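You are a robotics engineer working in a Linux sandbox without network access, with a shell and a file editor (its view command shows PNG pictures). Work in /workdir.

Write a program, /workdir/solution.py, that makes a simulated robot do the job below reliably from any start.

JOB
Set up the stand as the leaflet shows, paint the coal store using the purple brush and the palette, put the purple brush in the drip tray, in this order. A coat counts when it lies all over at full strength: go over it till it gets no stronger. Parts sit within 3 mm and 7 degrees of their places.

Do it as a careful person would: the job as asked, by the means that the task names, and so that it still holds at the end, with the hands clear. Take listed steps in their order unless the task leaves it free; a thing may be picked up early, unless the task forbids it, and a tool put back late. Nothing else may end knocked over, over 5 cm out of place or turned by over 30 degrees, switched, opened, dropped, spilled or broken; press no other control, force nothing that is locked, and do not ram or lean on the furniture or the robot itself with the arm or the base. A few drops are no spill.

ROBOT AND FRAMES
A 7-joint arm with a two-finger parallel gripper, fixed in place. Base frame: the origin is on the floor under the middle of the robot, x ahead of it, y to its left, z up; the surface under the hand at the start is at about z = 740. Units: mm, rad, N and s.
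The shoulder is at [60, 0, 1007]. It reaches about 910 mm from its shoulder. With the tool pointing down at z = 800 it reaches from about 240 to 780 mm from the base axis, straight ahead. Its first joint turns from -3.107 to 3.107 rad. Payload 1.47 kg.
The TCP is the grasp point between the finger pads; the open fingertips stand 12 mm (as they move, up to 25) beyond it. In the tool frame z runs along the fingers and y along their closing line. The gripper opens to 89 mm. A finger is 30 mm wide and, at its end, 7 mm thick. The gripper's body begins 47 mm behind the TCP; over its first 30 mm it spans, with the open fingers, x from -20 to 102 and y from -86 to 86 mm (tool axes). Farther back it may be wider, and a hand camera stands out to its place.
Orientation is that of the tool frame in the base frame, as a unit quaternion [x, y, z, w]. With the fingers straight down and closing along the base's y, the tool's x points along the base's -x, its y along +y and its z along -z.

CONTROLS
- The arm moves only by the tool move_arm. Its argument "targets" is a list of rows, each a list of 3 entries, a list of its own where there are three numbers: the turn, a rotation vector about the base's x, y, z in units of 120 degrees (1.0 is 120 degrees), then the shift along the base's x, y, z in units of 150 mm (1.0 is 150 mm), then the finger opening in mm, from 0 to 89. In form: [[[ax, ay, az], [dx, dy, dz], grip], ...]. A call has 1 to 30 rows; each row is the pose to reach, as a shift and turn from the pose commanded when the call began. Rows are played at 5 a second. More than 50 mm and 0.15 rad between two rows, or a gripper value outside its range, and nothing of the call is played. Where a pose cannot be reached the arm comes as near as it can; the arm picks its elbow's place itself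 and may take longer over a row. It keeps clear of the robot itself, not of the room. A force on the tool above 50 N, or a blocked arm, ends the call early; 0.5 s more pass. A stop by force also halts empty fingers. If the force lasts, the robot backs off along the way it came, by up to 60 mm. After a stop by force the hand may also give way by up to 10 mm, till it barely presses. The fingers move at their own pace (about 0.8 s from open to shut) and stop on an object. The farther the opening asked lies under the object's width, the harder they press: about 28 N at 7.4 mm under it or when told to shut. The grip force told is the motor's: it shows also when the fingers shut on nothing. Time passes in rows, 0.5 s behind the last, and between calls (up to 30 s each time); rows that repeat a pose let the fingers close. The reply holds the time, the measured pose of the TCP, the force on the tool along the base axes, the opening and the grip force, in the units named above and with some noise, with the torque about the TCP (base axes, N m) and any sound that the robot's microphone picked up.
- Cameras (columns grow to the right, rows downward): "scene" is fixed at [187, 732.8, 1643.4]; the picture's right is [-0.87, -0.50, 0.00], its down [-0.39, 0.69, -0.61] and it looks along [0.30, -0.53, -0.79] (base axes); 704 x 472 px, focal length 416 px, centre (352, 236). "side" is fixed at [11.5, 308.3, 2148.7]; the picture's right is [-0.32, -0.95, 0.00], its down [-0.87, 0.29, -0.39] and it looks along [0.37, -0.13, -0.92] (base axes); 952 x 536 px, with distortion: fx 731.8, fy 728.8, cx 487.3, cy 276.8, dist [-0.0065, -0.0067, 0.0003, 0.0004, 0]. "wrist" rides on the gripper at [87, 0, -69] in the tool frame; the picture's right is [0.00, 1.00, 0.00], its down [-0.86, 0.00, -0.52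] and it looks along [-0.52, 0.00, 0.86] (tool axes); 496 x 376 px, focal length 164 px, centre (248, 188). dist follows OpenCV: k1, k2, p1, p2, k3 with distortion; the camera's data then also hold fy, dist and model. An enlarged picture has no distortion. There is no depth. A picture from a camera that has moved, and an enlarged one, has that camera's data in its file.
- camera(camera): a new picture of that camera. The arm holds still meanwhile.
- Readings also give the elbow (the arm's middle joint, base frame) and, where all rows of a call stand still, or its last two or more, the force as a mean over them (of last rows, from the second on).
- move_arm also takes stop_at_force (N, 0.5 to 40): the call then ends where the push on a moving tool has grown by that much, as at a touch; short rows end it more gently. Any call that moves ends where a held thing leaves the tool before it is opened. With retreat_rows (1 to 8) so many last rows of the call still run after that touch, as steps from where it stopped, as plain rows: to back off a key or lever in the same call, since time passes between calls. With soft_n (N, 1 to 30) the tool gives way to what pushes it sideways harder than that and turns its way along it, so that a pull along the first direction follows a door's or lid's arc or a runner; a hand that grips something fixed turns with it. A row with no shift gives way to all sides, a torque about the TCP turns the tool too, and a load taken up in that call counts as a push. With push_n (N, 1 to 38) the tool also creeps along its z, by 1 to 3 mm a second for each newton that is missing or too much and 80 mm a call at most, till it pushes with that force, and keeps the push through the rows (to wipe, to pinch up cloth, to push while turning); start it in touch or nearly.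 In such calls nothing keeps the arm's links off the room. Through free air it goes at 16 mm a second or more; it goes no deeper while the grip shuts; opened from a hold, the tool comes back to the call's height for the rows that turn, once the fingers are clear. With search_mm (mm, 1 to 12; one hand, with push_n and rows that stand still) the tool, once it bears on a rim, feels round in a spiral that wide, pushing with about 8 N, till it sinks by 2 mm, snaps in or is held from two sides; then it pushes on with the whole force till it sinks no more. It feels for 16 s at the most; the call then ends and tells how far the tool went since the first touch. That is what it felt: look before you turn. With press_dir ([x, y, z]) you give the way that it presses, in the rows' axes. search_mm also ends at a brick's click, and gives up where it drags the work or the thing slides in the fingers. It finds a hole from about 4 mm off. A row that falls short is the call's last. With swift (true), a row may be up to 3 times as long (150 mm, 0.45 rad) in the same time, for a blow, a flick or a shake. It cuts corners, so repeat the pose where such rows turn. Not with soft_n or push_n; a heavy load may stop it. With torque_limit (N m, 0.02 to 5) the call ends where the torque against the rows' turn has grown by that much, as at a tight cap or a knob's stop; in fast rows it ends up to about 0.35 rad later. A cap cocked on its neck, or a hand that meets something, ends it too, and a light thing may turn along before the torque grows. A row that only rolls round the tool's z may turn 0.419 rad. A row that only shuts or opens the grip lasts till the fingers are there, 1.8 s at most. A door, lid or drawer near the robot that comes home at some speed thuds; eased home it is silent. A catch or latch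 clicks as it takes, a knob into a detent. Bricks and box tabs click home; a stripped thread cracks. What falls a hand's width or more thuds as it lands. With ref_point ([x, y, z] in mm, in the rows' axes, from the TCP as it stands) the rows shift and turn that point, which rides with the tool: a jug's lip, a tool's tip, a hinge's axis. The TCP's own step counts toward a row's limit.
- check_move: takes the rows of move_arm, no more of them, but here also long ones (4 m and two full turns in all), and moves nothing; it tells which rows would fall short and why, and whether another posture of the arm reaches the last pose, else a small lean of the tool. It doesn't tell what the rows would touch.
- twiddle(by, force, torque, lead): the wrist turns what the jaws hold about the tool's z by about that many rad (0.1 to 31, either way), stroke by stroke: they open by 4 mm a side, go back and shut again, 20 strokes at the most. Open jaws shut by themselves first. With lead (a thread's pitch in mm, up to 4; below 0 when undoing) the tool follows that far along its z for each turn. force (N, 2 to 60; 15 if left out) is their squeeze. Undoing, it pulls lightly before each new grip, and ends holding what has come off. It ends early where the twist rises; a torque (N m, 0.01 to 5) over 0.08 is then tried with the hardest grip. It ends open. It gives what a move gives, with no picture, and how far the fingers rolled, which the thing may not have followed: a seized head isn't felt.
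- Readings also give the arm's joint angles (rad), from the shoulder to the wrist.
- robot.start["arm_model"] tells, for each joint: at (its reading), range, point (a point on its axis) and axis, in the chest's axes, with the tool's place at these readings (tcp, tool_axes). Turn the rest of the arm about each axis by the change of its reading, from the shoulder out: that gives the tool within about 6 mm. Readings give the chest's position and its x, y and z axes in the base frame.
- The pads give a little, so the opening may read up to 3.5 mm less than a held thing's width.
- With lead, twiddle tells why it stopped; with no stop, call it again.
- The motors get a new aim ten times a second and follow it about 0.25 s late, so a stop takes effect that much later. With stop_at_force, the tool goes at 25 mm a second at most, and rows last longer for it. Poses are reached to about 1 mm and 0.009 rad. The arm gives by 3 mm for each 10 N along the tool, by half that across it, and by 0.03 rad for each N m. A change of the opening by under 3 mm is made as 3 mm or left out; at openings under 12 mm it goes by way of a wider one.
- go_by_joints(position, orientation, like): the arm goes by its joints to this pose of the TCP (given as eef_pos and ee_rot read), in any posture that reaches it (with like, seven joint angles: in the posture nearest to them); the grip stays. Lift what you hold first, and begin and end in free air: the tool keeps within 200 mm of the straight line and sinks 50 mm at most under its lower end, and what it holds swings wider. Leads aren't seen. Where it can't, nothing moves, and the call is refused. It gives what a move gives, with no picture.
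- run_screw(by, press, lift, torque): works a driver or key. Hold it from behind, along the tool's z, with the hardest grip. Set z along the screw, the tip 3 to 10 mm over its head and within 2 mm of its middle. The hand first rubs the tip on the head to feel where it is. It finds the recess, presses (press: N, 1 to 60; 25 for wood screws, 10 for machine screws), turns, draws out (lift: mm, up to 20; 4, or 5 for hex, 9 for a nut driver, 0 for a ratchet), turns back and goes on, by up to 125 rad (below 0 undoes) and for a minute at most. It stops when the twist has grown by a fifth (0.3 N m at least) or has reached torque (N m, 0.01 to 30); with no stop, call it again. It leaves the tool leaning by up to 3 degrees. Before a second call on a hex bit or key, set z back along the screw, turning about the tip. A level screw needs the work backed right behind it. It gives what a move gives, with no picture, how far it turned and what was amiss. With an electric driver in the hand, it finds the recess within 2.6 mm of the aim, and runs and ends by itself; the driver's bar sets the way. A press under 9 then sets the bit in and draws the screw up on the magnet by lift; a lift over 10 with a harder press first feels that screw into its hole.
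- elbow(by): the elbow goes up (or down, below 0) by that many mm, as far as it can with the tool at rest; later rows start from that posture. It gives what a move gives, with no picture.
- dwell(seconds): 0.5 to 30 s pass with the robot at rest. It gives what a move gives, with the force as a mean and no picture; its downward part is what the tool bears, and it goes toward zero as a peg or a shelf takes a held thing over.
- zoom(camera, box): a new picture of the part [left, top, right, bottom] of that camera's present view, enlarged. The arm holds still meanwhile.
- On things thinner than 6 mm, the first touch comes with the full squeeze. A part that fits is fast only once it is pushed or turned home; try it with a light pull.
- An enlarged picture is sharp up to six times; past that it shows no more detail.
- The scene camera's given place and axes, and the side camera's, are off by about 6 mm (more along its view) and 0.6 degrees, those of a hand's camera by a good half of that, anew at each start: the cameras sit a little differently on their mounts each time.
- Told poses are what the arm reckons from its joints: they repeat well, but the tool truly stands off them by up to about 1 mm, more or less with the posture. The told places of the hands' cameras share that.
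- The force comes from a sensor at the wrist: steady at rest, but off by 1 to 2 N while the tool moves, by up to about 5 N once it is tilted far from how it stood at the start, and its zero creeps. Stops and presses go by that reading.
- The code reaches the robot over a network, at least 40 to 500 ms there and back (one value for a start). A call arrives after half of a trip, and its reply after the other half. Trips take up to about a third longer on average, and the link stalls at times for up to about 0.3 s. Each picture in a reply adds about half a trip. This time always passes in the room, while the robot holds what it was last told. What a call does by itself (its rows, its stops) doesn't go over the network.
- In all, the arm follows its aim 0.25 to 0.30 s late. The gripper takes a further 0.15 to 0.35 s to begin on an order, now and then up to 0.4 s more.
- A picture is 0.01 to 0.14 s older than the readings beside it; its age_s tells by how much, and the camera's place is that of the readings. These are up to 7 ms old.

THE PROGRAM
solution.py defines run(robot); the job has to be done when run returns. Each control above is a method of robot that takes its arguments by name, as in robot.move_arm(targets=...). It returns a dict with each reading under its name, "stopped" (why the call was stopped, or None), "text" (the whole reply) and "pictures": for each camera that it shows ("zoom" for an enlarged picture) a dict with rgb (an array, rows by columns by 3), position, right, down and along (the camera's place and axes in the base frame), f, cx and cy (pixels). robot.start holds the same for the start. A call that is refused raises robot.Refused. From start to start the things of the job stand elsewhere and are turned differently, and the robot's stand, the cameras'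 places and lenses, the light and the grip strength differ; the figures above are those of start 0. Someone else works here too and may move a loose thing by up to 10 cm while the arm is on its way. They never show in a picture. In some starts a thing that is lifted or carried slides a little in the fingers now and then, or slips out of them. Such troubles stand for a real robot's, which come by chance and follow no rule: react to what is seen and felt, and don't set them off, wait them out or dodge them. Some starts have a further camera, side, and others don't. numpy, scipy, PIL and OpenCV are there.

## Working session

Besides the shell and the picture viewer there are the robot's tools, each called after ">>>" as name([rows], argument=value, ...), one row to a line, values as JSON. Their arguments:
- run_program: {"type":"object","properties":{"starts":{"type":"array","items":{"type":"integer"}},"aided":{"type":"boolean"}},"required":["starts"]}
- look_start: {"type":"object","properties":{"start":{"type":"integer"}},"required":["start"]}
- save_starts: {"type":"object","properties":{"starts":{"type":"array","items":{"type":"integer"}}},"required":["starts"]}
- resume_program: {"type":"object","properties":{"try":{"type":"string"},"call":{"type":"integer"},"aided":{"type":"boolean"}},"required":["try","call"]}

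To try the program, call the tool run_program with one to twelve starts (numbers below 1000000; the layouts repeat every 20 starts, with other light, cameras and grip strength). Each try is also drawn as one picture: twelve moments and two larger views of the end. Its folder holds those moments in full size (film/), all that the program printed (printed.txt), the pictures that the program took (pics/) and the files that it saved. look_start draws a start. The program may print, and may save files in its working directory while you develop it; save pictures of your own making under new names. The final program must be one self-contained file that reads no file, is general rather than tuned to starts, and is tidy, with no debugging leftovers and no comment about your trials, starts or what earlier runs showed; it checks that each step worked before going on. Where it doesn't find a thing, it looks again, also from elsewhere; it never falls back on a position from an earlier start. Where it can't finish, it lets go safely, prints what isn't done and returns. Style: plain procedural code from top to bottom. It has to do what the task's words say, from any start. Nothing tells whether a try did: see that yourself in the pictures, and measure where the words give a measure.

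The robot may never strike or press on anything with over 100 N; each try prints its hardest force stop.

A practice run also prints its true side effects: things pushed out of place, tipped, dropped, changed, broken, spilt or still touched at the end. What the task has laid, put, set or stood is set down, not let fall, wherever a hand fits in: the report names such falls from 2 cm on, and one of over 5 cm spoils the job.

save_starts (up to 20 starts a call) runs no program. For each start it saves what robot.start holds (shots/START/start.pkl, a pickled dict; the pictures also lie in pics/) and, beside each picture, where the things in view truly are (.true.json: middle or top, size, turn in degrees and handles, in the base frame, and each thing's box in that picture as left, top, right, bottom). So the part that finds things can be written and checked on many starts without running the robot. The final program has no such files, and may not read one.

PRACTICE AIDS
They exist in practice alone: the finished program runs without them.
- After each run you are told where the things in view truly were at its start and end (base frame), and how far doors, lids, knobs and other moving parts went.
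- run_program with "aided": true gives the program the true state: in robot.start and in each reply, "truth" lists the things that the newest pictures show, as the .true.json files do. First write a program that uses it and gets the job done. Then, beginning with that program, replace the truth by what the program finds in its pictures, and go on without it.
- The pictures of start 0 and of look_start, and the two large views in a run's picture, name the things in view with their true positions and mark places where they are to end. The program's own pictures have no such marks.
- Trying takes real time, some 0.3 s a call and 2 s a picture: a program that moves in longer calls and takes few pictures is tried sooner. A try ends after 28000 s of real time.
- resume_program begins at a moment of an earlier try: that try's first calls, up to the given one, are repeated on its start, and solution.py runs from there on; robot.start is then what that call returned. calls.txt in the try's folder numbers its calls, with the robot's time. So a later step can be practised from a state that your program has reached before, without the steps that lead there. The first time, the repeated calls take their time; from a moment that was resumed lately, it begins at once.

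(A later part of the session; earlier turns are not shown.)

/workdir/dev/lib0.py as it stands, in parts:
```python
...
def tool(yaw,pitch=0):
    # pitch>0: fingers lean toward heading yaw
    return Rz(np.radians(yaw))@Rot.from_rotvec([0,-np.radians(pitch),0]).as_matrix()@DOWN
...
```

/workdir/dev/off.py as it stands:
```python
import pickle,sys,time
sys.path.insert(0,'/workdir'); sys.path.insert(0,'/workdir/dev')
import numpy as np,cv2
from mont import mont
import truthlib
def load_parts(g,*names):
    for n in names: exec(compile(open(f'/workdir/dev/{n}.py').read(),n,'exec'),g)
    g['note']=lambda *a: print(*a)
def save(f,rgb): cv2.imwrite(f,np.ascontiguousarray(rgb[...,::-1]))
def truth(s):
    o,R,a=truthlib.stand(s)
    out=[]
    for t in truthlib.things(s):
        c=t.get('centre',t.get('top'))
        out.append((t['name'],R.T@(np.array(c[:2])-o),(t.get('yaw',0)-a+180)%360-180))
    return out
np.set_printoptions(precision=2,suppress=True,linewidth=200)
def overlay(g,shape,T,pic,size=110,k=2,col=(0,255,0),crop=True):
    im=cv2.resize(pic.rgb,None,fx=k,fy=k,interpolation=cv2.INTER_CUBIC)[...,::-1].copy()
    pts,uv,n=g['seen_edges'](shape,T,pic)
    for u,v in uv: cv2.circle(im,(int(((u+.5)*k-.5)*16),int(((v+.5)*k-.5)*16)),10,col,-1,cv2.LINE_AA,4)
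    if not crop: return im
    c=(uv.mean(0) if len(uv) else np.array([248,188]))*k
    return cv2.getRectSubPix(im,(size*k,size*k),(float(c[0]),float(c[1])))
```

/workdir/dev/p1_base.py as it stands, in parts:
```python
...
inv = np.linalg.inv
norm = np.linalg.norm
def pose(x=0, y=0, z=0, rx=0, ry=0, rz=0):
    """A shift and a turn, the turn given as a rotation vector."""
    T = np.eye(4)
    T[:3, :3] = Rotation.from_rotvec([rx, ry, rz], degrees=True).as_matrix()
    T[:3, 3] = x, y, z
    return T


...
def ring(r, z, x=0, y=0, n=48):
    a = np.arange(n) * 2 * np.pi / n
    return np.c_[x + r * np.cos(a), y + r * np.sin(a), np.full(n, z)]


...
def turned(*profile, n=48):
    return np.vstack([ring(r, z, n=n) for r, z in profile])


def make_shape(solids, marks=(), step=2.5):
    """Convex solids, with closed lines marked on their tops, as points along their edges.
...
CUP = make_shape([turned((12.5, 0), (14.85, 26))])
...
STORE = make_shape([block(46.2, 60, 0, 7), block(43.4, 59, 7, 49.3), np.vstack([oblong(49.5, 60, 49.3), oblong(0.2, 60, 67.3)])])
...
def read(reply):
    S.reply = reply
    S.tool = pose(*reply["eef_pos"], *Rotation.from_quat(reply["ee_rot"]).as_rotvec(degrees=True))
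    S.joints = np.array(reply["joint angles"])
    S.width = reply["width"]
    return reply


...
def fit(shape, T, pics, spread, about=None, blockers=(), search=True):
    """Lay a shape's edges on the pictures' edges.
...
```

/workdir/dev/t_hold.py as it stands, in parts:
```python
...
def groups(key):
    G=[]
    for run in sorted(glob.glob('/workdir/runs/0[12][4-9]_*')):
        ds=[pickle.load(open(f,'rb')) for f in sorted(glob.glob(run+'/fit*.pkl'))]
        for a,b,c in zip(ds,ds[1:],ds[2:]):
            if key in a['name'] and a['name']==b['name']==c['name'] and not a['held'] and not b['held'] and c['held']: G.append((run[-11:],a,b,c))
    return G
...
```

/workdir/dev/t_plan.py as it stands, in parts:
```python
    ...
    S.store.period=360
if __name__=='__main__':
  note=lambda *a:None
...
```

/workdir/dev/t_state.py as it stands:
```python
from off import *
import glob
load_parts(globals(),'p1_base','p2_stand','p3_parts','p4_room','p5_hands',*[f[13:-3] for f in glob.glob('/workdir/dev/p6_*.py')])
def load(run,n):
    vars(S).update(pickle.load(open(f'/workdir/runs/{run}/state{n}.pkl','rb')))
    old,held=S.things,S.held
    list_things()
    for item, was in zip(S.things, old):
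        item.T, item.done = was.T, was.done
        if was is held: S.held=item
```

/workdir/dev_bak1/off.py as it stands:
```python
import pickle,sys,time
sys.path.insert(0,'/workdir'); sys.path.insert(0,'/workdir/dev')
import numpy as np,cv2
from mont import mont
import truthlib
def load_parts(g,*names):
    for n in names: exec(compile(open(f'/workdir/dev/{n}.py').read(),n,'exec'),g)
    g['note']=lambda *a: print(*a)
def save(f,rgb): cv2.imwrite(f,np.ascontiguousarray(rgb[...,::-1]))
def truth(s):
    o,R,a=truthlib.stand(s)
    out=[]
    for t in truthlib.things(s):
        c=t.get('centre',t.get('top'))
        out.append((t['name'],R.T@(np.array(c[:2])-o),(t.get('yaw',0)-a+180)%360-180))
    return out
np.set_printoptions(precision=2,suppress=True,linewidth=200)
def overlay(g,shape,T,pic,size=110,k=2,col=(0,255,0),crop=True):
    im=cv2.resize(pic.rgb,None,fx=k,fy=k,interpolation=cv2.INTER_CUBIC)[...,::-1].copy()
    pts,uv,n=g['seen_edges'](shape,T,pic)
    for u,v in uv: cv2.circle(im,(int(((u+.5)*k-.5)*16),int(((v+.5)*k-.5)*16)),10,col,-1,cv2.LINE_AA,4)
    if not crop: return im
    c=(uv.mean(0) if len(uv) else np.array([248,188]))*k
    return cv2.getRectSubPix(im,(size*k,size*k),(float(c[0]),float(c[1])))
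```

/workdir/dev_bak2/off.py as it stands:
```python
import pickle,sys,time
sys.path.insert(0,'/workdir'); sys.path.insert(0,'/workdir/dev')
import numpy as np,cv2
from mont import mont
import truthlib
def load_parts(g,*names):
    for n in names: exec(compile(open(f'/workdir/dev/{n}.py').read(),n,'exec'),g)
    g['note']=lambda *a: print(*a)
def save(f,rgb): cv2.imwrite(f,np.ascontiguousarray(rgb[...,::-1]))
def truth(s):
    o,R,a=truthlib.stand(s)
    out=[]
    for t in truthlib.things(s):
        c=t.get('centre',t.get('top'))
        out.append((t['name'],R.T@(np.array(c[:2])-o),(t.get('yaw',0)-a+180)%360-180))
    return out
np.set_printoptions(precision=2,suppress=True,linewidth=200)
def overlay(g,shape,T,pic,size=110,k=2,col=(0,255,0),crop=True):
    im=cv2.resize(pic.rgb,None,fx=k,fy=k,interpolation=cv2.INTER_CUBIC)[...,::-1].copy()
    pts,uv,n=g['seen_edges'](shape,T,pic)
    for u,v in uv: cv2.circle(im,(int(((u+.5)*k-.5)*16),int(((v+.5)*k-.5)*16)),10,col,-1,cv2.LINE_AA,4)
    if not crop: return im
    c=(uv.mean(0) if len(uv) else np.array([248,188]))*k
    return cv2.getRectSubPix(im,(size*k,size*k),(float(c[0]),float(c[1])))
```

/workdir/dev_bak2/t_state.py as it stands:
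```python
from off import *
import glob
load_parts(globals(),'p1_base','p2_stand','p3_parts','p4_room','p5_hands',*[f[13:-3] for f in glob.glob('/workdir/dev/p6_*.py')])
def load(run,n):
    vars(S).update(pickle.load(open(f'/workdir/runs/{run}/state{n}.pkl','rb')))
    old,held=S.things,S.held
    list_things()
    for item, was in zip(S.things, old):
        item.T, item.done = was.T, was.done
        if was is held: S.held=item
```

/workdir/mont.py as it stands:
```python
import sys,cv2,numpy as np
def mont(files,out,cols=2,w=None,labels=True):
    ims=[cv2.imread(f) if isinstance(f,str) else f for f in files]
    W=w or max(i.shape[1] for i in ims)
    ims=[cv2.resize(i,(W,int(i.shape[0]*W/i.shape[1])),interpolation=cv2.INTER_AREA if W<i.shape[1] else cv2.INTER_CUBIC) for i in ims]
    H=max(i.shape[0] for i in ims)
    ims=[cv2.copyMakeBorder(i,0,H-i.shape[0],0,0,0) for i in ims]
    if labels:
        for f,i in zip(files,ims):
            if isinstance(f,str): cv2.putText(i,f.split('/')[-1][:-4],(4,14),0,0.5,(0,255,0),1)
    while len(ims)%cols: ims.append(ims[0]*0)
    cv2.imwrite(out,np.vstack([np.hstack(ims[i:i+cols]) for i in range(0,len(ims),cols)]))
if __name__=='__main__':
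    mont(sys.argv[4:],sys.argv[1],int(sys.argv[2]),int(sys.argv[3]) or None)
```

```bash
cd /workdir; grep -E "TROUBLE| AT .* hand|gone|candidate red brush" runs/035_start3/log.txt | grep -v "tilt 0 hand" | cut -c1-170 | head -40; echo; for s in 2 4 5 6 7; do echo == $s; grep -E "TROUBLE|gone| AT " runs/035_start$s/log.txt | awk '!(/ AT / && /tilt 0/ && $0 ~ /  (4[0-9]|5[0-9]|7[0-9]|10[0-9])\.[0-9 ]*\]$/)' | cut -c1-150 | head -8; done; cat runs/035_*/log.txt | grep neighbour | awk '{print $(NF-2)}' | sort -n | head -30 | tr '\n' ' '; cat runs/035_*/log.txt | grep -c neighbour
```

```text
[52.7]   candidate red brush False 0.6 [-106.89 -158.29   16.16] 90.0 105.83 0.08
[52.7]   candidate red brush False 0.42 [-106.93 -117.41   16.1 ] 90.0 65.05 0.08
[52.7]   candidate red brush False 0.42 [-106.93 -117.41   16.1 ] 90.0 65.05 0.08
[110.0]   candidate red brush False 0.56 [-106.52 -116.24   16.28] 90.0 97.69 0.08
[110.0]   candidate red brush True 0.29 [-131.97 -159.8     4.81] 93.0 20.77 0.0
[110.0]   candidate red brush True 0.49 [-107.7  -116.04    4.84] 90.0 62.54 -0.01
[110.0]   candidate red brush True 0.45 [-145.31 -116.33   10.07] 79.0 50.12 -0.02
[110.0]   candidate red brush True 0.34 [-143.87 -157.69   26.72] 90.0 19.56 -0.05
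[110.0]   candidate red brush True 0.72 [-112.67 -159.37    4.8 ] 90.0 96.84 -0.07
[110.0]   candidate red brush True 0.39 [-143.7  -116.7    18.24] 90.0 24.17 -0.08
[110.0]   candidate red brush True 0.56 [-105.83 -116.34   26.86] 90.0 56.11 -0.1
[110.0]   candidate red brush True 0.41 [-107.94 -157.99    4.14] 93.0 5.87 -0.18
[110.0]   candidate red brush True 0.5 [-106.59 -116.14   18.58] 92.0 24.83 -0.19
[110.0]   candidate red brush True 0.49 [-117.1  -120.5     1.68] 82.0 21.71 -0.19
[360.3] TROUBLE the purple brush is not where it was
[394.5] gone? red brush
[394.5]   candidate red brush False 0.4 [-107.02 -117.45   16.13] 90.0 62.69 0.08
[394.5]   candidate red brush True 0.46 [ -83.13 -160.28    1.92] 94.0 57.39 0.0
[394.5]   candidate red brush True 0.42 [ -99.69 -158.99   26.79] 90.0 39.5 -0.04
[394.5]   candidate red brush True -0.69 [-48.   73.   15.9] 90.0 -208.79 -0.06
[394.5]   candidate red brush True -0.23 [-48.96  73.27  26.97] 90.0 -109.01 -0.06
[394.5]   candidate red brush True -0.26 [-90.94  72.81  15.  ] 85.0 -118.0 -0.07
[394.5]   candidate red brush True -0.15 [-77.79  73.27  27.29] 90.0 -97.21 -0.08
[394.5]   candidate red brush True -0.63 [-72.   73.   15.9] 90.0 -204.52 -0.09
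[394.5]   candidate red brush True -0.78 [-78.   73.   15.9] 90.0 -238.22 -0.1
[394.5]   candidate red brush True -0.77 [-42.   73.   15.9] 90.0 -239.0 -0.1
[394.5]   candidate red brush True -0.73 [-51.   76.    4.9] 90.0 -227.53 -0.1
[565.7]       AT thimble cup [-127.23  -56.19   29.49] tilt 10 hand [-124.83  -55.19   53.69]
[571.0] TROUBLE the thimble cup does not sit in its place
[833.3] TROUBLE there is no way to hold the red brush
[845.3] TROUBLE there is no way to hold the red brush
[854.3] TROUBLE there is no way to hold the red brush
[863.3] TROUBLE there is no way to hold the red brush
[871.6] TROUBLE there is no way to hold the red brush
[880.3] TROUBLE there is no way to hold the red brush
[888.7] TROUBLE there is no way to hold the red brush

== 2
[210.5]       AT stubby cream paint pot [30.55 49.9  42.96] tilt 0 hand [28.22 50.11 49.36]
[249.9]       AT stubby grey paint pot [89.95 49.93 42.96] tilt 0 hand [89.81 49.79 49.46]
[562.2]       AT coal store [  0.19 -44.16  96.96] tilt 0 hand [  0.12 -43.38 107.26]
[753.7] TROUBLE the red brush does not go into its place
[1016.3] TROUBLE the red brush does not go into its place
[1288.8] TROUBLE the red brush does not go into its place
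[1562.8] TROUBLE the red brush does not go into its place
[1884.5] TROUBLE the red brush does not go into its place
== 4
[147.3] TROUBLE the red brush is not where it was
[300.6]       AT stubby cream paint pot [29.73 50.27 43.42] tilt 0 hand [29.1  49.92 49.52]
[341.3]       AT stubby grey paint pot [89.84 49.55 43.42] tilt 0 hand [89.34 49.62 49.42]
[673.2]       AT coal store [  0.01 -43.06  97.42] tilt 0 hand [  0.08 -43.69 108.62]
[1058.9]       AT purple brush [ 161.2  -178.86    9.42] tilt 90 hand [ 176.47 -181.56   32.82]
== 5
[213.2]       AT stubby cream paint pot [30.33 50.27 43.95] tilt 0 hand [29.84 50.34 49.35]
[250.0]       AT stubby grey paint pot [91.14 50.22 43.95] tilt 0 hand [89.66 49.45 48.85]
[295.7] TROUBLE the thimble cup is not where it was
[365.5] TROUBLE the thimble cup is not where it was
[530.5] TROUBLE the palette slipped out of the fingers
[530.5]       AT palette [325.09 -77.96   9.95] tilt 0 hand [295.46 -75.88  92.25]
[599.6] TROUBLE the palette is not where it was
[829.9]       AT model cradle [-239.17  -59.1     7.95] tilt 0 hand [-239.66  -59.6    22.95]
== 6
[197.8]       AT stubby cream paint pot [29.17 49.68 42.63] tilt 0 hand [29.53 50.03 49.23]
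[238.0]       AT stubby grey paint pot [89.98 49.79 42.63] tilt 0 hand [90.27 49.65 48.73]
[523.9]       AT coal store [  0.36 -44.42  96.63] tilt 0 hand [  0.57 -44.35 107.73]
[566.6] TROUBLE there is no free way for the hand
[587.0]       AT red round brush [133.2    5.32  78.63] tilt 4 hand [143.12  -4.98  93.83]
[754.8] TROUBLE the red brush does not go into its place
[806.5] TROUBLE there is no way to hold the red brush
[845.1] TROUBLE there is no way to hold the red brush
== 7
[208.1]       AT stubby cream paint pot [30.47 49.97 43.35] tilt 0 hand [29.27 49.47 48.75]
[247.7]       AT stubby grey paint pot [89.86 49.93 43.35] tilt 0 hand [90.01 49.65 49.05]
[558.9]       AT coal store [ -1.41 -39.81 101.35] tilt 7 hand [  0.36 -42.57 116.15]
[565.3] TROUBLE the coal store does not sit in its place
[781.1] TROUBLE the red brush does not go into its place
[1065.5] TROUBLE the red brush does not go into its place
[1317.1] TROUBLE the red brush does not go into its place
[1609.3] TROUBLE the red brush does not go into its place
0.0 0.0 0.07 0.35 0.37 0.42 0.42 0.44 0.44 0.44 0.45 0.45 0.45 0.46 0.47 0.48 0.48 0.48 0.49 0.49 0.49 0.5 0.5 0.51 0.51 0.51 0.51 0.52 0.52 0.52 269
```

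```bash
cd /workdir; L() { grep -v -E "fit picture|neighbour.* 0\.[5-9]" runs/$1/log.txt | awk -F'[][]' -v a=$2 -v b=$3 '$2>=a && $2<=b' | cut -c1-${4:-180}; }; L 035_start5 285 420 | grep -v candidate; echo; L 035_start5 530 680 | grep -E "candidate|TROUBLE|confirm|plan " | awk '!/candidate/ || $5>0.4'; echo; L 035_start3 545 572; echo; L 035_start7 540 566
```

```text
[292.3] travel 17 rows, height 90.5 joints [ 0.46  0.64 -0.37  1.55  0.26  1.    0.55] planned [ 0.17  0.61 -0.    1.55 -0.    0.98  0.7 ]
[292.3] confirm thimble cup 0.6 [-0.77  0.15 -0.08] [0. 0. 0.]
[292.3]    neighbour palette 0.45 143 170
[292.3]       AT thimble cup [274.91 -48.93  13.95] tilt 0 hand [210.31 -95.75  55.15]
[295.7] confirm thimble cup 0.22 [-0.8   3.12  0.03] [0. 0. 0.]
[295.7] TROUBLE the thimble cup is not where it was
[305.2] CHECKPOINT 177 1
[329.8] plan thimble cup 3.04 tilt 0.0 at [ 0.   -0.   34.72] width 29 place [-126.  -10.   14.] -45.0
[329.8] plan thimble cup 3.04 tilt 0.0 at [ 0.   -0.   34.72] width 29 place [-126.  -10.   14.] -45.0
[365.5] travel 12 rows, height 324.4 joints [ 0.02  0.94  0.21  1.   -0.18  1.22 -1.36] planned [ 0.14  0.93 -0.    1.01 -0.    1.2  -1.43]
[365.5] confirm thimble cup 0.42 [ 0.28 -0.07 -0.4 ] [0. 0. 0.]
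[365.5] TROUBLE the thimble cup is not where it was
[374.3] CHECKPOINT 223 2
[398.7] plan thimble cup 3.19 tilt 0.0 at [ 0.    0.   34.72] width 29 place [-126.  -10.   14.] -60.0
[398.7] plan thimble cup 3.19 tilt 0.0 at [ 0.    0.   34.72] width 29 place [-126.  -10.   14.] -60.0

[530.5] TROUBLE the palette slipped out of the fingers
[562.9]   candidate palette False 0.72 [324.63 -78.82   8.05] 0.0 119.52 0.08
[562.9]   candidate palette True 0.76 [324.81 -78.88   8.89] 0.0 110.11 0.0
[562.9]   candidate palette True 0.71 [324.93 -78.84   9.5 ] 180.0 92.52 -0.06
[562.9]   candidate palette True 0.76 [324.13 -78.71  10.77] 178.0 100.9 -0.08
[562.9]   candidate palette True 0.85 [-62.74  70.37  19.23] 92.0 123.56 -0.08
[562.9]   candidate palette True 0.48 [319.14 -82.21   8.55] 180.0 24.1 -0.17
[562.9]   candidate palette True 0.66 [-70.49  69.05  20.92] 90.0 47.78 -0.17
[562.9]   candidate palette True 0.78 [-56.52  69.68  34.68] 93.0 86.81 -0.18
[562.9]   candidate palette True 0.66 [-64.42  68.53  31.99] 90.0 43.15 -0.2
[562.9]   candidate palette True 0.51 [317.43 -74.32  20.67] 176.0 21.36 -0.21
[562.9] plan beaker 1.22 tilt 0.0 at [ 0.  0. 38.] width 44 place [-62. -32.  12.] -30.0
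[562.9] plan beaker 1.22 tilt 0.0 at [ 0.  0. 38.] width 44 place [-62. -32.  12.] -30.0
[599.6] confirm beaker 0.97 [-0.26  0.38  0.18] [0. 0. 0.]
[599.6] TROUBLE the palette is not where it was
[632.6]   candidate palette False 0.77 [324.65 -79.08   8.29] 0.0 117.65 0.08
[632.6]   candidate palette True 0.77 [324.67 -79.1    8.27] 0.0 103.25 0.0
[632.6]   candidate palette True 0.72 [324.98 -79.46   8.86] 180.0 103.9 -0.02
[632.6]   candidate palette True 0.74 [324.24 -79.07  10.09] 179.0 103.35 -0.04
[632.6]   candidate palette True 0.42 [-70.11  70.77  21.1 ] 90.0 8.99 -0.18
[632.6]   candidate palette True 0.77 [324.33 -78.95   8.73] 1.0 65.96 -0.21
[632.6]   candidate palette True 0.6 [314.07 -72.97  24.06] 176.0 39.06 -0.21
[632.6]   candidate palette True 0.53 [320.9  -72.85  10.05] 175.0 17.24 -0.25
[632.6]   candidate palette True 0.49 [-70.69  69.89  29.32] 91.0 8.25 -0.25
[632.6] plan palette 3.54 tilt 0.0 at [-0.   -0.   31.67] width 42 place [ 62. -32.  16.] 180.0
[632.6] plan palette 3.54 tilt 0.0 at [-0.   -0.   31.67] width 42 place [ 62. -32.  16.] 180.0
[668.1] confirm palette 0.96 [0.2  0.43 0.02] [ 0.    0.   -0.01]
[671.8] confirm palette 0.97 [ 0.19  0.01 -0.09] [ 0.    0.   -0.01]

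[546.8] travel 7 rows, height 98.7 joints [ 0.89  0.47  0.15  1.81 -0.08  0.89  0.56] planned [1.02 0.47 0.   1.81 0.01 0.88 0.49]
[546.8] hold 0.71 [0.75 0.74 0.41 0.25 0.3  0.28 0.24] [ 0.07  0.01 -0.09] [ 0.01  0.06 -0.  ] 29.2
[546.8] stand here 0.99 [ 0.07 -0.06  0.17]
[549.9]   free [0.2, 0.3, -0.2] None
[552.5]   pressed 6.2 [0.6, 1.2, 1.8] [-0.39, -0.21, 1.38] None
[555.1]   pressed 0.0 [0.1, 0.6, 2.7] [-0.02, 0.39, 3.05] None
[555.1] seating [0. 0. 0.] [-0.63 -0.49  3.34] [ 0.03 -0.04 -0.37]
[557.5] travel 7 rows, height 98.6 joints [ 0.89  0.48  0.15  1.8  -0.09  0.9   0.56] planned [1.02 0.47 0.   1.81 0.01 0.89 0.49]
[557.5] hold 0.77 [0.75 0.75 0.29 0.29 0.29 0.28 0.28] [-0.03 -0.    0.03] [ 0.01  0.02 -0.  ] 29.2
[557.5] stand here 0.99 [ 0.03 -0.3   0.23]
[560.4]   free [0.0, 0.3, -0.2] None
[563.0]   pressed 5.9 [-1.5, -0.9, 3.8] [-1.2, -0.27, 1.51] None
[565.7]   pressed 0.6 [-0.9, -0.1, 4.3] [-0.71, 0.28, 3.18] None
[565.7] seating [1.6 0.  0. ] [-1.44 -0.64  2.76] [-0.26  0.15  0.14]
[565.7]       AT thimble cup [-127.23  -56.19   29.49] tilt 10 hand [-124.83  -55.19   53.69]
[569.6] seated 0.45 [-1.33  1.42  0.37] [-0.42 -0.3   0.  ] or 0.75 [-0.5  -1.04  0.5 ] [-9.36 -4.56  0.  ]
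[571.0]       TRUTH thimble cup [-126.59  -10.22   27.49] yaw -61.92 tilt 0 foot [754.0, 780.0]
[571.0]       TRUTH thimble cup [-127.23  -56.19   29.49] yaw 147.08 tilt 10 foot [753.0, 785.0]
[571.0] TROUBLE the thimble cup does not sit in its place

[547.8] travel 26 rows, height 149.3 joints [-0.03 -0.1   0.72  2.46  0.19  0.51 -0.25] planned [ 0.69 -0.08 -0.    2.47  0.06  0.49 -0.15]
[547.8] hold 0.38 [0.51 0.52 0.55 0.52 0.61 0.38 0.41] [-11.86   1.15  16.83] [-0.62 -4.7   0.74] 48.0
[547.8] base here 0.92 [ 0.25 -0.06  0.13] [ 0.   -0.   -0.16]
[550.6]   free [-0.9, 0.6, -2.3] None
[553.4]   pressed 14.6 [-0.8, 0.1, -2.1] [-0.57, 0.53, -2.19] None
[556.1]   pressed 2.0 [-0.5, 0.9, 1.9] [-1.05, 0.45, 0.96] None
[558.9]   pressed 0.0 [-0.5, 0.6, 1.7] [-0.58, 0.69, 1.58] None
[558.9] seating [0. 0. 0.] [  1.12  -0.33 -11.27] [-0.5  -0.77 -0.24]
[558.9]       AT coal store [ -1.41 -39.81 101.35] tilt 7 hand [  0.36 -42.57 116.15]
[563.5] seated 0.54 [-1.67  0.95  0.11] [ 0.17 -1.1   0.04] or 0.7 [1.9  4.84 2.93] [ 3.09 -6.02  0.28]
[565.3]       TRUTH coal store [ -1.41 -39.81 101.35] yaw -0.03 tilt 7 foot [802.0, 880.0]
[565.3] TROUBLE the coal store does not sit in its place
```

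```bash
cd /workdir; F() { n=$(awk -F'[][]' -v a=$2 '$2==a && /fit picture/{print $3}' runs/$1/log.txt | awk '{print $3}' | head -1); ls runs/$1/fit$(printf %03d $n)_*.jpg; }; python3 mont.py tmp_m.png 3 496 $(F 035_start5 365.5) $(F 035_start3 557.5) $(F 035_start3 569.6) $(F 035_start7 547.8) $(F 035_start7 563.5) $(F 035_start5 292.3); L() { grep -v -E "fit picture|neighbour.* 0\.[5-9]" runs/$1/log.txt | awk -F'[][]' -v a=$2 -v b=$3 '$2>=a && $2<=b' | cut -c1-${4:-180}; }; L 035_start3 505 546 | grep -v candid; L 035_start7 510 540
```

```text
[506.7]   pressed 0.1 [0.2, 0.5, 2.6] [0.7, 0.21, 2.73] None
[506.7] seating [-1.6  0.   0. ] [ 0.49 -1.42 -0.64] [0.18 0.26 0.26]
[506.7]       AT thimble cup [-126.59  -10.22   27.49] tilt 0 hand [-126.23   -9.73   46.69]
[510.2] seated 0.82 [-0.38 -0.46  0.07] [-0.28 -0.16 -0.  ] or 0.82 [-0.59 -0.53  0.24] [-0.62  0.14 -0.  ]
[511.6]       TRUTH thimble cup [-126.59  -10.22   27.49] yaw -61.92 tilt 0 foot [754.0, 780.0]
[511.6]       TRUTH thimble cup [193.65  48.92  13.49] yaw 72.08 tilt 0 foot [740.0, 766.0]
[511.6] CHECKPOINT 298 0
[511.6] plan thimble cup 2.16 tilt 0.0 at [-0.   -0.   34.72] width 29 place [-126.  -56.   14.] 75.0
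[511.6] plan thimble cup 2.16 tilt 0.0 at [-0.   -0.   34.72] width 29 place [-126.  -56.   14.] 75.0
[520.9] travel 21 rows, height 90.6 joints [ 0.59  0.84 -0.14  1.18  0.11  1.13  1.24] planned [ 0.5   0.84 -0.    1.16 -0.    1.14  1.29]
[520.9] confirm thimble cup 0.6 [-0.3   0.11  0.24] [0. 0. 0.]
[524.5] confirm thimble cup 0.69 [0.61 0.03 0.31] [0. 0. 0.]
[528.7] gripped 29.2 27.5 [0.3, 0.2, 2.1]
[536.1] travel 26 rows, height 95.3 joints [ 0.86  0.45  0.19  1.85 -0.11  0.84  0.57] planned [ 1.03  0.45 -0.    1.85 -0.    0.83  0.51]
[536.1] hold 0.62 [0.76 0.78 0.33 0.29 0.27 0.3  0.31] [-1.34 -0.3   1.32] [ 0.34  1.63 -0.01] 29.2
[536.1] stand here 0.99 [ 0.02 -0.08  0.2 ]
[539.0]   free [0.0, 0.3, -0.4] None
[541.6]   pressed 6.8 [0.3, 1.5, 2.0] [-0.24, -0.09, 1.39] None
[544.3]   pressed 0.0 [0.1, 0.7, 2.7] [-0.07, 0.56, 3.03] None
[544.3] seating [0. 0. 0.] [-0.6  -0.47  3.31] [-0.04 -0.2   0.1 ]
[511.6]   pressed 11.6 [0.0, 0.3, -0.4] [0.11, 0.39, -0.19] None
[514.3]   pressed 0.1 [-0.2, 1.3, 2.7] [-0.41, 0.68, 2.52] None
[514.3] seating [0. 0. 0.] [ 0.14  0.46 -0.74] [ 0.16  0.07 -0.12]
[514.3]       AT model cradle [  0.71 -43.35  60.35] tilt 0 hand [  0.57 -44.2   71.65]
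[518.1] seated 0.93 [ 0.38  0.63 -0.66] [-0.02  0.12 -0.34] or 0.92 [ 0.34  0.63 -0.71] [-0.01  0.15 -0.35]
[519.8]       TRUTH model cradle [  0.71 -43.35  60.35] yaw -0.03 tilt 0 foot [793.0, 807.0]
[519.8] CHECKPOINT 267 0
[523.8] travel 12 rows, height 115.9 joints [ 0.35  0.59  0.02  1.67 -0.02  0.89  1.16] planned [0.36 0.59 0.   1.67 0.   0.88 1.15]
[523.8] confirm coal store 0.69 [-0.69  0.27 -0.2 ] [ 0.    0.   -0.06]
[523.8] tape? [-0.86  0.05 -1.59]
[523.8] plan coal store 4.87 tilt 15.0 at [ 0.  0. 45.] width 49 place [ -0. -44.  63.] -0.0
[531.5] travel 18 rows, height 77.2 joints [ 0.21  0.98  0.35  1.01 -0.21  0.95 -0.38] planned [ 0.39  0.95  0.01  1.02  0.13  0.94 -0.52]
[531.5] confirm coal store 0.7 [ 0.44 -0.32 -0.52] [ 0.    0.   -0.06]
[533.9] confirm coal store 0.72 [ 0.33 -0.07 -0.09] [0.   0.   0.03]
[539.9] gripped 48.0 27.9 [-0.6, 0.3, -0.2]
```

View /workdir/tmp_m.png

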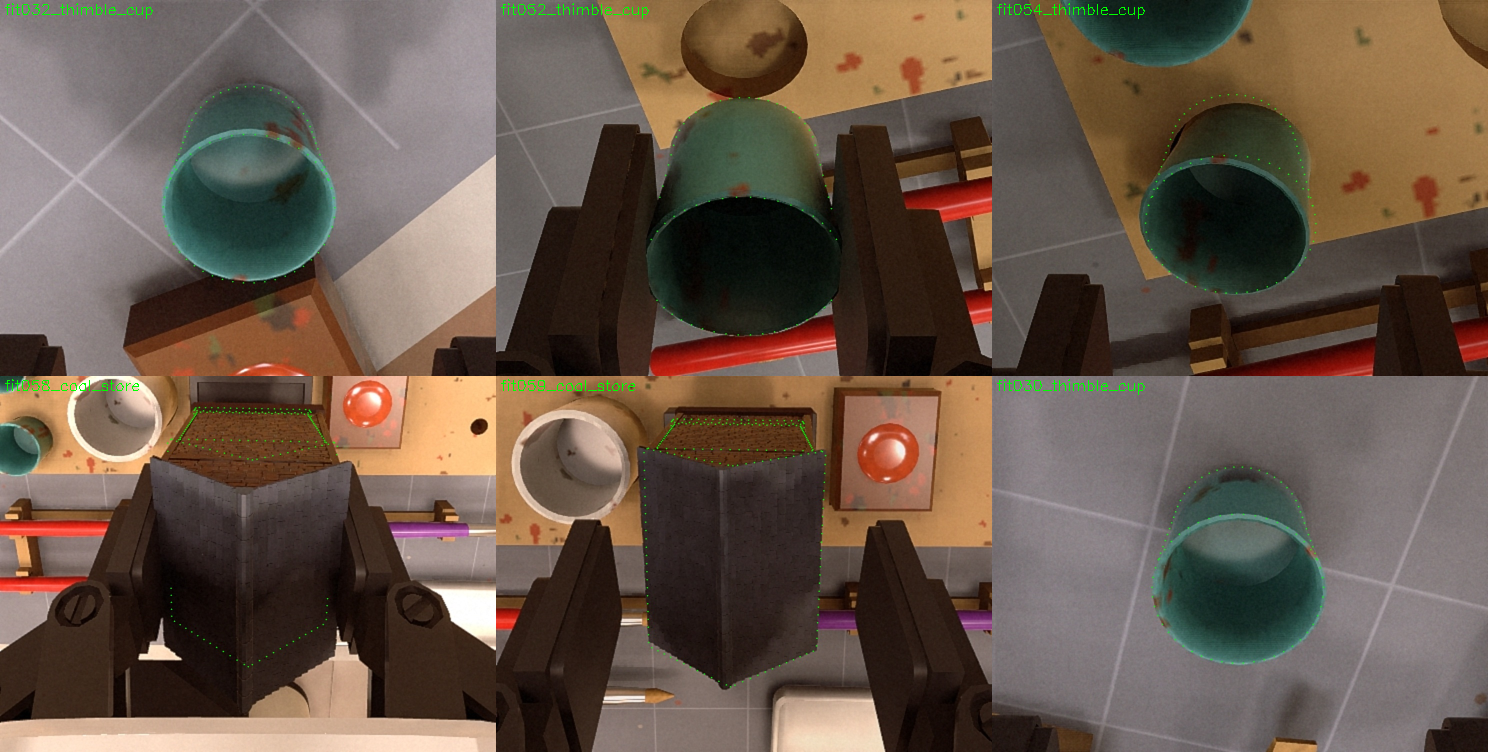

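```bash
cd /workdir; python3 - <<'EOF'
import re,glob,collections
res=collections.defaultdict(list)
for f in sorted(glob.glob('runs/02[2-5]_*/log.txt')+glob.glob('runs/03[4-9]_*/log.txt')):
    cur=None;att=[]
    for l in open(f):
        m=re.search(r'\] confirm (.*?) \d',l)
        if m: cur=m.group(1)
        m=re.search(r'seating \[(.*?)\] \[(.*?)\]',l)
        if m: att.append([float(v) for v in m.group(2).split()])
        if ' seated ' in l or 'TROUBLE' in l:
            if att: res[cur].append((f.split('/')[1],[round(a[2],1) for a in att]))
            att=[]
for k,v in res.items():
    print(k,len(v),'z med',sorted(a[-1] for _,a in v)[len(v)//2],'odd:',[(r,a[:6]) for r,a in v if len(a)>1 or abs(a[-1])>1.8][:9])
EOF
cat dev/t_hold.py
```

```text
brown pot 25 z med 0.1 odd: []
red pot 24 z med 0.0 odd: []
cream pot 24 z med 0.1 odd: []
grey pot 24 z med 0.1 odd: []
sponge 24 z med 0.1 odd: [('025_start15', [9.8, 0.1]), ('035_start4', [4.4, -2.3])]
thimble cup 48 z med -0.3 odd: [('024_start1', [4.0, -0.4]), ('025_start1', [-2.3]), ('025_start11', [3.6, 4.0, 7.2, 7.8, -0.6]), ('025_start18', [3.6, -0.1]), ('025_start2', [3.6, 3.3, 7.5, 7.5, 6.8, 3.4]), ('035_start3', [3.5, 3.8, 7.8, 7.6, 7.4, -0.6]), ('035_start3', [3.3, 3.3, 2.8]), ('035_start5', [5.0, 1.4])]
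palette 22 z med 0.4 odd: []
beaker 21 z med -0.0 odd: [('024_start3', [5.0, -0.7])]
handle 21 z med -0.1 odd: []
cradle 21 z med -0.4 odd: []
coal store 17 z med 1.3 odd: [('024_start1', [2.3, 2.5, 2.2, 2.1, 2.5, 2.7]), ('024_start1', [-2.3]), ('024_start1', [2.3, 2.5, 2.4, 2.2, 2.0, 2.3]), ('024_start18', [4.1, 2.9, 3.0, 2.4, 2.3, 2.5]), ('024_start3', [2.3, 2.7, 2.7, 2.8, 2.7, 2.5]), ('024_start3', [2.5, 2.5, 2.5, 2.8, 2.6, 2.4]), ('024_start3', [2.8, 2.8, 3.0, 2.8, 3.0, 2.5]), ('035_start7', [-11.3])]
red brush 24 z med 17.9 odd: [('035_start2', [20.1, 20.0, 20.3, 19.7, 19.7, 19.9]), ('035_start2', [19.7, 18.9, 19.8, 19.5, 19.9, 19.1]), ('035_start2', [20.4, 20.4, 19.5, 19.7, 19.6, 19.8]), ('035_start2', [19.5, 18.0, 18.6, 19.1, 17.5, 18.2]), ('035_start2', [16.9, 8.9, 10.0, 18.3, 18.3, 18.1]), ('035_start2', [9.5, 10.8, 13.7, 18.4, 17.6, 18.2]), ('035_start2', [16.2, 10.0, 18.1, 17.8, 19.0, 19.4]), ('035_start6', [19.3]), ('035_start6', [41.1, 41.6, 42.3, 41.9, 42.7, 42.9])]
from t_state import *
def groups(key):
    G=[]
    for run in sorted(glob.glob('/workdir/runs/0[12][4-9]_*')):
        ds=[pickle.load(open(f,'rb')) for f in sorted(glob.glob(run+'/fit*.pkl'))]
        for a,b,c in zip(ds,ds[1:],ds[2:]):
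            if key in a['name'] and a['name']==b['name']==c['name'] and not a['held'] and not b['held'] and c['held']: G.append((run[-11:],a,b,c))
    return G
def test(key,shape):
    out=[]
    for run,a,b,c in groups(key):
        T,sh=fit(shape,b['T'],[a['pic'],b['pic']],(3,3,.7,0,0,4*(key=='store')))
        H=c['T'].copy()
        # upright version of the held pose
        tool=c['pic'].tool
        up=pose(rz=bearing(H[:,0])); piv=tool[:3,3]
        R=up[:3,:3]@H[:3,:3].T; H0=pose(*piv)@np.block([[R,np.zeros((3,1))],[np.zeros((1,3)),1]])@pose(*-piv)@H
        s=max([fit(shape,raised(H0,-k),[c['pic']],(3,.7,3,1,4,2),about=tool) for k in (0,3,-3)],key=lambda f:f[1])
        out.append((sh,s[1],*turn_of(inv(tool)@s[0]@inv(up)@tool)[1:2], (tool[2,3]-s[0][2,3]), norm((tool-s[0])[:2,3])))
    return np.array(out)
for name,shape in dict(old=CUP,both=make_shape([turned((12.6,0),(15,26))],[ring(14.1,26)]),mid=make_shape([turned((12.6,0),(14.6,26))]),both2=make_shape([turned((12.6,0),(14.95,26))],[ring(14.3,26)])).items():
    o=test('cup',shape); print(name,np.median(o,0),o[:,2].round(1))
for name,shape in dict(old=STORE,new=make_shape([block(46.2, 60, 0, 7), block(43.4, 59, 7, 49.3), np.vstack([oblong(49.5, 60, 49.3), oblong(0.2, 60, 67.35)])])).items():
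    o=test('store',shape); print(name,np.median(o,0),'\n',o.T)
```

```bash
cd /workdir/dev; cat > t_h2.py <<'EOF'
from t_state import *
d=pickle.load(open('/workdir/runs/035_start7/fit058.pkl','rb')); pic=d['pic']; tool=pic.tool
H=inv(tool)@d['T']; H0=H.copy(); H0[:3,3]-=[-11.86,1.15,16.83]; H0[:3,:3]=pose(rx=-0.62,ry=-4.7,rz=0.74)[:3,:3].T@H[:3,:3]
T=tool@H0
a=overlay(globals(),STORE,T,pic,k=3,crop=False)[50:1100,300:1200]
d=pickle.load(open('/workdir/runs/035_start7/fit057.pkl','rb'))
b=overlay(globals(),STORE,d['T'],d['pic'],k=3,crop=False)[50:1100,300:1200]
cv2.imwrite('/workdir/tmp_m.png',np.clip(255*(np.hstack([a,b])/255.)**0.6,0,255).astype(np.uint8))
EOF
python3 t_h2.py
```

```text
(no output)
```

View /workdir/tmp_m.png

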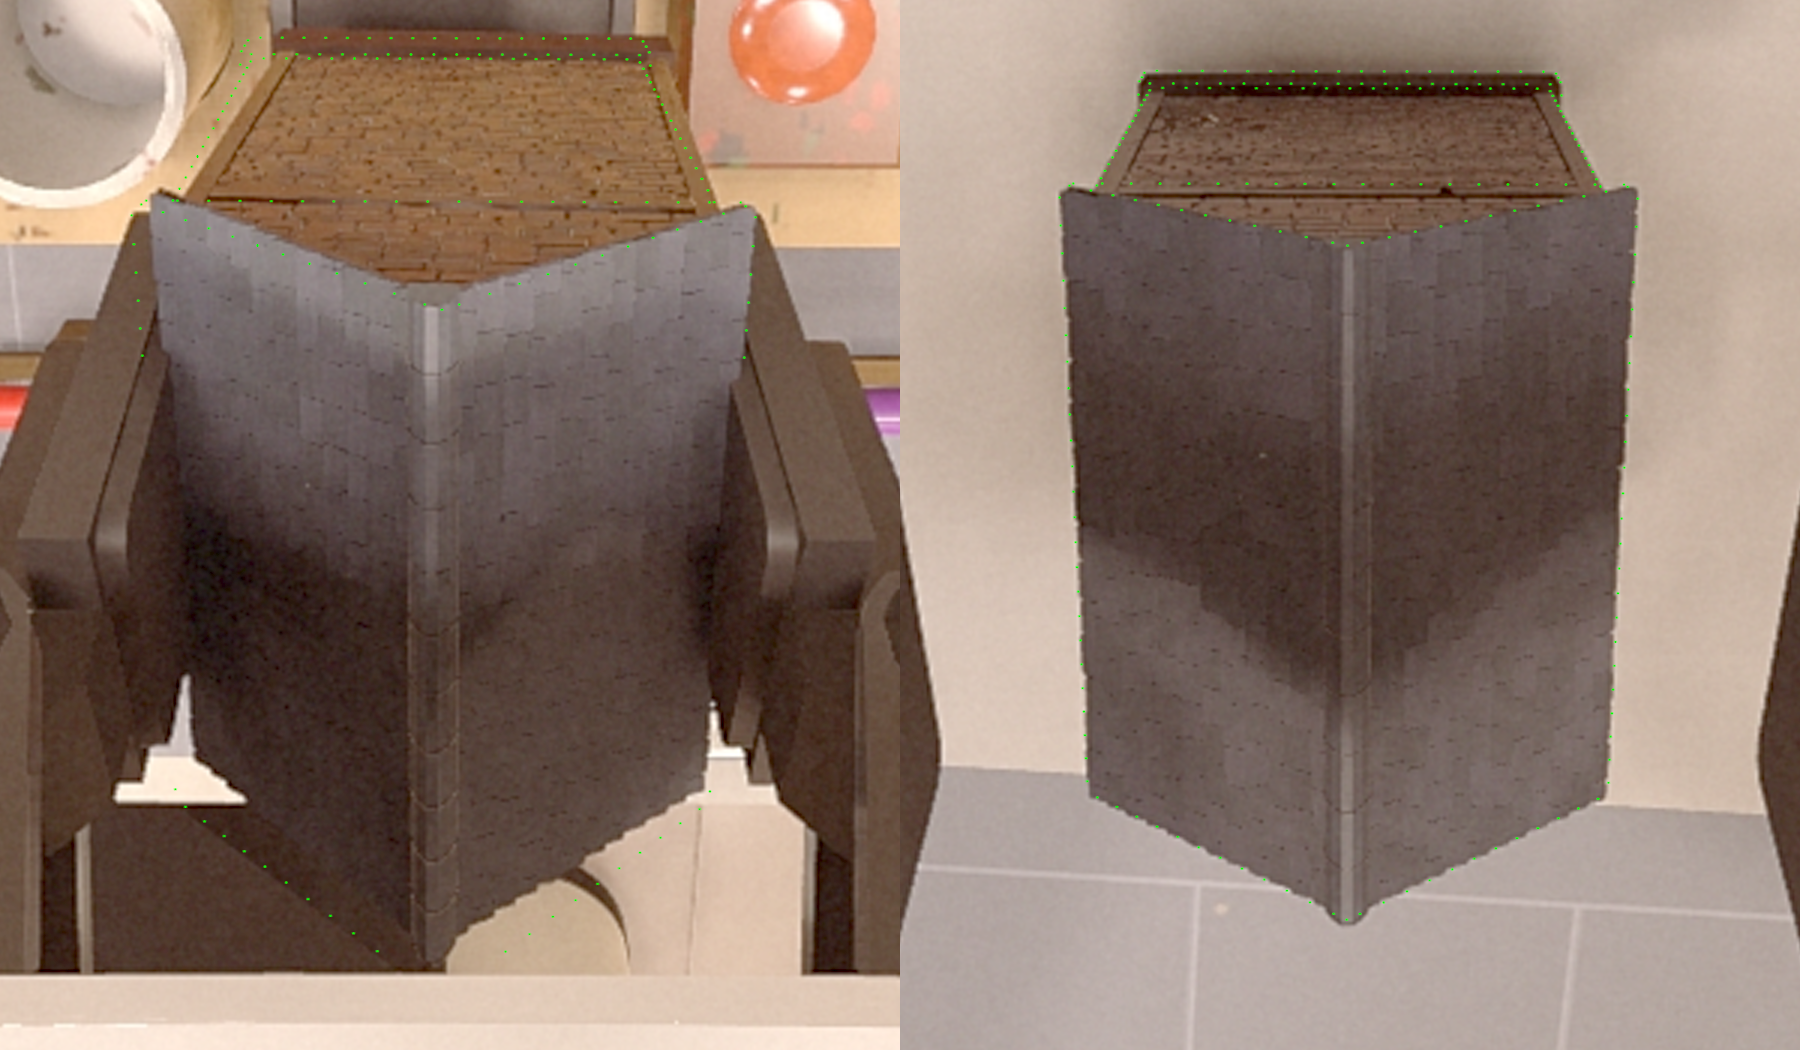

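```bash
cd /workdir; python3 - <<'EOF'
import re,glob,numpy as np
n=0
for f in sorted(glob.glob('runs/02[2-5]_*/log.txt')+glob.glob('runs/03[4-9]_*/log.txt')):
    cur=None
    for l in open(f):
        m=re.search(r'\] confirm (.*?) \d',l)
        if m: cur=m.group(1)
        m=re.search(r'plan .* tilt (\S+) .*width (\S+)',l)
        if m: tilt,w=m.groups()
        m=re.search(r'\] hold (\S+) \[(.*?)\] \[(.*?)\] \[(.*?)\]',l)
        if m:
            n+=1
            d=np.array(m.group(3).split(),float); r=np.array(m.group(4).split(),float)
            if np.linalg.norm(d)>1.5: print(f.split('/')[1][:3]+'_'+f.split('start')[1].split('/')[0],cur,'tilt',tilt,'w',w,m.group(1),'max',max(map(float,m.group(2).split())),d.round(1),r.round(0))
print(n)
EOF
```

```text
024_1 palette tilt 0.0 w 52 0.18 max 0.92 [-0.7 -0.2  4.2] [ 1.  0. -1.]
024_1 coal store tilt 0.0 w 60 0.59 max 0.72 [ 0.2 -0.  -2. ] [ 0. -1.  0.]
024_1 coal store tilt 0.0 w 60 0.59 max 0.75 [-3.2 -0.1  5.7] [-0.  2. -0.]
024_1 coal store tilt 0.0 w 60 0.32 max 0.64 [ 3.1  0.  -2.6] [0. 4. 1.]
024_15 thimble cup tilt 30.0 w 29 0.46 max 0.7 [ 0.  -0.3 -2. ] [-0. -2. -0.]
024_18 coal store tilt 0.0 w 60 0.54 max 0.68 [ 0.2 -0.1 -1.6] [ 0. -1.  0.]
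024_18 coal store tilt 0.0 w 60 0.59 max 0.69 [-1.  -0.1  1.4] [ 0. -0. -0.]
024_3 coal store tilt 0.0 w 60 0.45 max 0.61 [-0.1 -0.  -1.6] [-0. -1.  0.]
024_3 coal store tilt 0.0 w 60 0.42 max 0.64 [ 0.3  0.  -1.9] [-0. -1.  0.]
024_3 coal store tilt -0.0 w 60 0.52 max 0.67 [ 0.3 -0.4 -2.3] [ 0. -1.  0.]
024_5 thimble cup tilt -0.0 w 29 0.54 max 0.77 [-1.8  0.4  1.4] [-0. -1. -0.]
025_15 sponge tilt 0.0 w 32 0.26 max 0.8 [3.8 0.2 1.7] [-0.  2.  0.]
025_15 sponge tilt 0.0 w 32 0.62 max 0.89 [-3.5  0.   2.2] [-0. -2.  0.]
025_16 cream pot tilt 15.0 w 34 0.38 max 0.85 [-1.6  0.2  5. ] [-0. -0. -0.]
025_16 thimble cup tilt 0.0 w 29 0.54 max 0.81 [-1.5  0.2  1.1] [ 0.  1. -0.]
025_16 thimble cup tilt -15.0 w 29 0.55 max 0.88 [-1.4  0.4  0.9] [-0.  1.  0.]
025_16 coal store tilt 0.0 w 60 0.44 max 0.84 [0.1 0.2 1.6] [ 0. -0.  0.]
025_16 purple brush tilt 105.0 w 9.5 0.48 max 0.8 [ 1.6 -0.   3.3] [-0.  3.  0.]
025_16 purple brush tilt 105.0 w 9.5 0.61 max 0.78 [1.1 0.  1.1] [ 0.  1. -0.]
025_18 beaker tilt 0.0 w 44 0.34 max 0.9 [0.6 0.  3.8] [-0.  1. -0.]
025_2 thimble cup tilt 0.0 w 29 0.49 max 0.8 [-1.5 -0.1  1.2] [0. 2. 0.]
025_2 thimble cup tilt 0.0 w 29 0.44 max 0.85 [-1.2  0.   1.1] [-0.  1.  0.]
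025_3 thimble cup tilt 0.0 w 29 0.62 max 0.76 [-1.4  0.3  1.2] [-0.  2.  0.]
025_8 thimble cup tilt -15.0 w 29 0.52 max 0.8 [-2.1  0.   1.3] [-0. -1.  0.]
025_9 red pot tilt 0.0 w 34 0.29 max 0.84 [ 1.  -0.1  3.1] [ 0.  2. -0.]
025_9 palette tilt 0.0 w 42 0.16 max 0.95 [-0.1  0.2  3.4] [ 0.  0. -0.]
025_9 handle tilt 0.0 w 34 0.46 max 0.87 [-0.2  0.1  2.5] [ 0.  0. -2.]
034_1 cradle tilt 45.0 w 54 0.21 max 0.37 [-3.4 -0.3  6. ] [-0.  1.  2.]
034_1 purple brush tilt 105.0 w 9.5 0.6 max 0.8 [ 1.5 -0.1  2.4] [0. 2. 0.]
035_2 brown pot tilt 0.0 w 34 0.38 max 0.75 [-0.1 -0.   2.6] [-0.  0.  0.]
035_2 thimble cup tilt 0.0 w 29 0.56 max 0.86 [-1.4 -0.2  1.1] [0. 1. 0.]
035_2 thimble cup tilt 0.0 w 29 0.41 max 0.81 [-1.4 -0.3  0.6] [ 0.  1. -0.]
035_2 cradle tilt 0.0 w 68 0.21 max 0.91 [-0.1 -0.1  5.1] [-0. -0.  0.]
035_3 thimble cup tilt 0.0 w 29 0.62 max 0.78 [-1.3 -0.3  1.3] [ 0.  2. -0.]
035_4 sponge tilt 0.0 w 32 0.21 max 0.73 [-6.2  0.   1.9] [-0. -5.  0.]
035_5 thimble cup tilt 0.0 w 29 0.21 max 0.68 [-1.3  0.7 -1.8] [-1.  0.  0.]
035_5 purple brush tilt 105.0 w 9.5 0.6 max 0.85 [ 1.7 -0.   2.8] [ 0.  3. -0.]
035_5 purple brush tilt 105.0 w 9.5 0.6 max 0.84 [1.7 0.1 2.1] [-0.  2. -0.]
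035_7 thimble cup tilt 0.0 w 29 0.59 max 0.76 [-1.6  0.3  0.8] [-0.  2.  0.]
035_7 coal store tilt 15.0 w 49 0.38 max 0.61 [-11.9   1.2  16.8] [-1. -5.  1.]
035_7 red brush tilt -40.0 w 9.5 0.7 max 0.95 [-1.9  0.1 -0. ] [-0. -1. -0.]
756
```

```bash
cd /workdir/dev; cat > t_h3.py <<'EOF'
from t_state import *
import re
def cases(key,first_only=True):
    out=[]
    for f in sorted(glob.glob('/workdir/runs/025_*/log.txt')+glob.glob('/workdir/runs/03[4-9]_*/log.txt')):
        L=open(f).read().split('\n'); fresh=False
        for i,l in enumerate(L):
            if 'gripped' in l: fresh=True
            m=re.search(r'\] hold (\S+) \[(.*?)\] \[(.*?)\] \[(.*?)\]',l)
            if m and (fresh or not first_only):
                fresh=False
                n=int(L[i+1].split()[-1]); d=pickle.load(open(f.replace('log.txt',f'fit{n:03d}.pkl'),'rb'))
                if key not in d['name']: continue
                pic=d['pic']; H=inv(pic.tool)@d['T']; H[:3,3]-=np.array(m.group(3).split(),float); r=np.array(m.group(4).split(),float)
                H[:3,:3]=pose(0,0,0,*r)[:3,:3].T@H[:3,:3]
                out.append((f.split('/')[3],pic,pic.tool@H))
    return out
def shrink(pic,T,cap):
    k=min(1,cap/(pic.f/norm((pic.frame-T)[:3,3])))
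    p=SimpleNamespace(**vars(pic)); h,w=pic.rgb.shape[:2]; W,Hh=round(w*k),round(h*k); k=W/w
    p.rgb=cv2.resize(pic.rgb,(W,Hh),interpolation=cv2.INTER_AREA); p.f=pic.f*k; p.centre=(pic.centre+.5)*k-.5
    return p
if __name__=='__main__':
  C=cases('cup'); print(len(C))
  for name,shape in dict(old=CUP,both=make_shape([turned((12.5,0),(15,26))],[ring(14.1,26)]),both2=make_shape([turned((12.5,0),(14.85,26))],[ring(14.0,26)]),mid=make_shape([turned((12.5,0),(14.55,26))])).items():
    for cap in (9,3,2.2):
      o=[]
      for run,pic,T in C:
        p=shrink(pic,T,cap); tool=pic.tool
        firm=fit(shape,T,[p],(0.6,0.3,0.6,0.3,0.3,0.6),about=tool)
        U,s=fit(shape,T,[p],(3,.7,3,1,4,2),about=tool)
        o.append([firm[1],s,*(inv(tool)@U-inv(tool)@T)[:3,3],*(inv(tool)@firm[0]-inv(tool)@T)[:3,3]])
      o=np.array(o); print(name,cap,'firm',np.quantile(o[:,0],[.05,.5]),'slid wins',(o[:,1]-o[:,0]>.1).sum(),'free mean',o[:,2:5].mean(0),'sd',o[:,2:5].std(0),'firm mean',o[:,5:].mean(0))
EOF
python3 t_h3.py
```

```text
37
old 9 firm [0.4  0.54] slid wins 36 free mean [-0.94 -0.04  0.49] sd [0.39 0.26 0.57] firm mean [-0.35 -0.01 -0.24]
old 3 firm [0.48 0.64] slid wins 34 free mean [-0.86 -0.03  0.38] sd [0.38 0.25 0.57] firm mean [-0.4  -0.02 -0.21]
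old 2.2 firm [0.52 0.7 ] slid wins 28 free mean [-0.83 -0.03  0.29] sd [0.4  0.26 0.64] firm mean [-0.38 -0.02 -0.22]
both 9 firm [0.42 0.5 ] slid wins 9 free mean [-0.61 -0.01 -0.38] sd [0.46 0.26 0.73] firm mean [-0.39 -0.   -0.34]
both 3 firm [0.5  0.58] slid wins 3 free mean [-0.37 -0.03 -0.51] sd [0.41 0.24 0.6 ] firm mean [-0.41 -0.01 -0.34]
both 2.2 firm [0.57 0.69] slid wins 2 free mean [-0.43 -0.04 -0.45] sd [0.42 0.25 0.66] firm mean [-0.4  -0.02 -0.34]
both2 9 firm [0.4  0.46] slid wins 13 free mean [-0.51 -0.03 -0.51] sd [0.56 0.25 0.77] firm mean [-0.39 -0.01 -0.39]
both2 3 firm [0.51 0.61] slid wins 3 free mean [-0.29 -0.02 -0.63] sd [0.43 0.23 0.55] firm mean [-0.4  -0.01 -0.34]
both2 2.2 firm [0.57 0.73] slid wins 3 free mean [-0.36 -0.03 -0.58] sd [0.44 0.23 0.64] firm mean [-0.39 -0.02 -0.35]
mid 9 firm [0.54 0.65] slid wins 25 free mean [-0.65 -0.03 -0.02] sd [0.36 0.26 0.54] firm mean [-0.49 -0.03 -0.26]
mid 3 firm [0.6  0.78] slid wins 9 free mean [-0.57 -0.03 -0.12] sd [0.38 0.24 0.55] firm mean [-0.42 -0.02 -0.29]
mid 2.2 firm [0.66 0.8 ] slid wins 5 free mean [-0.58 -0.03 -0.18] sd [0.41 0.24 0.61] firm mean [-0.39 -0.02 -0.3 ]
```

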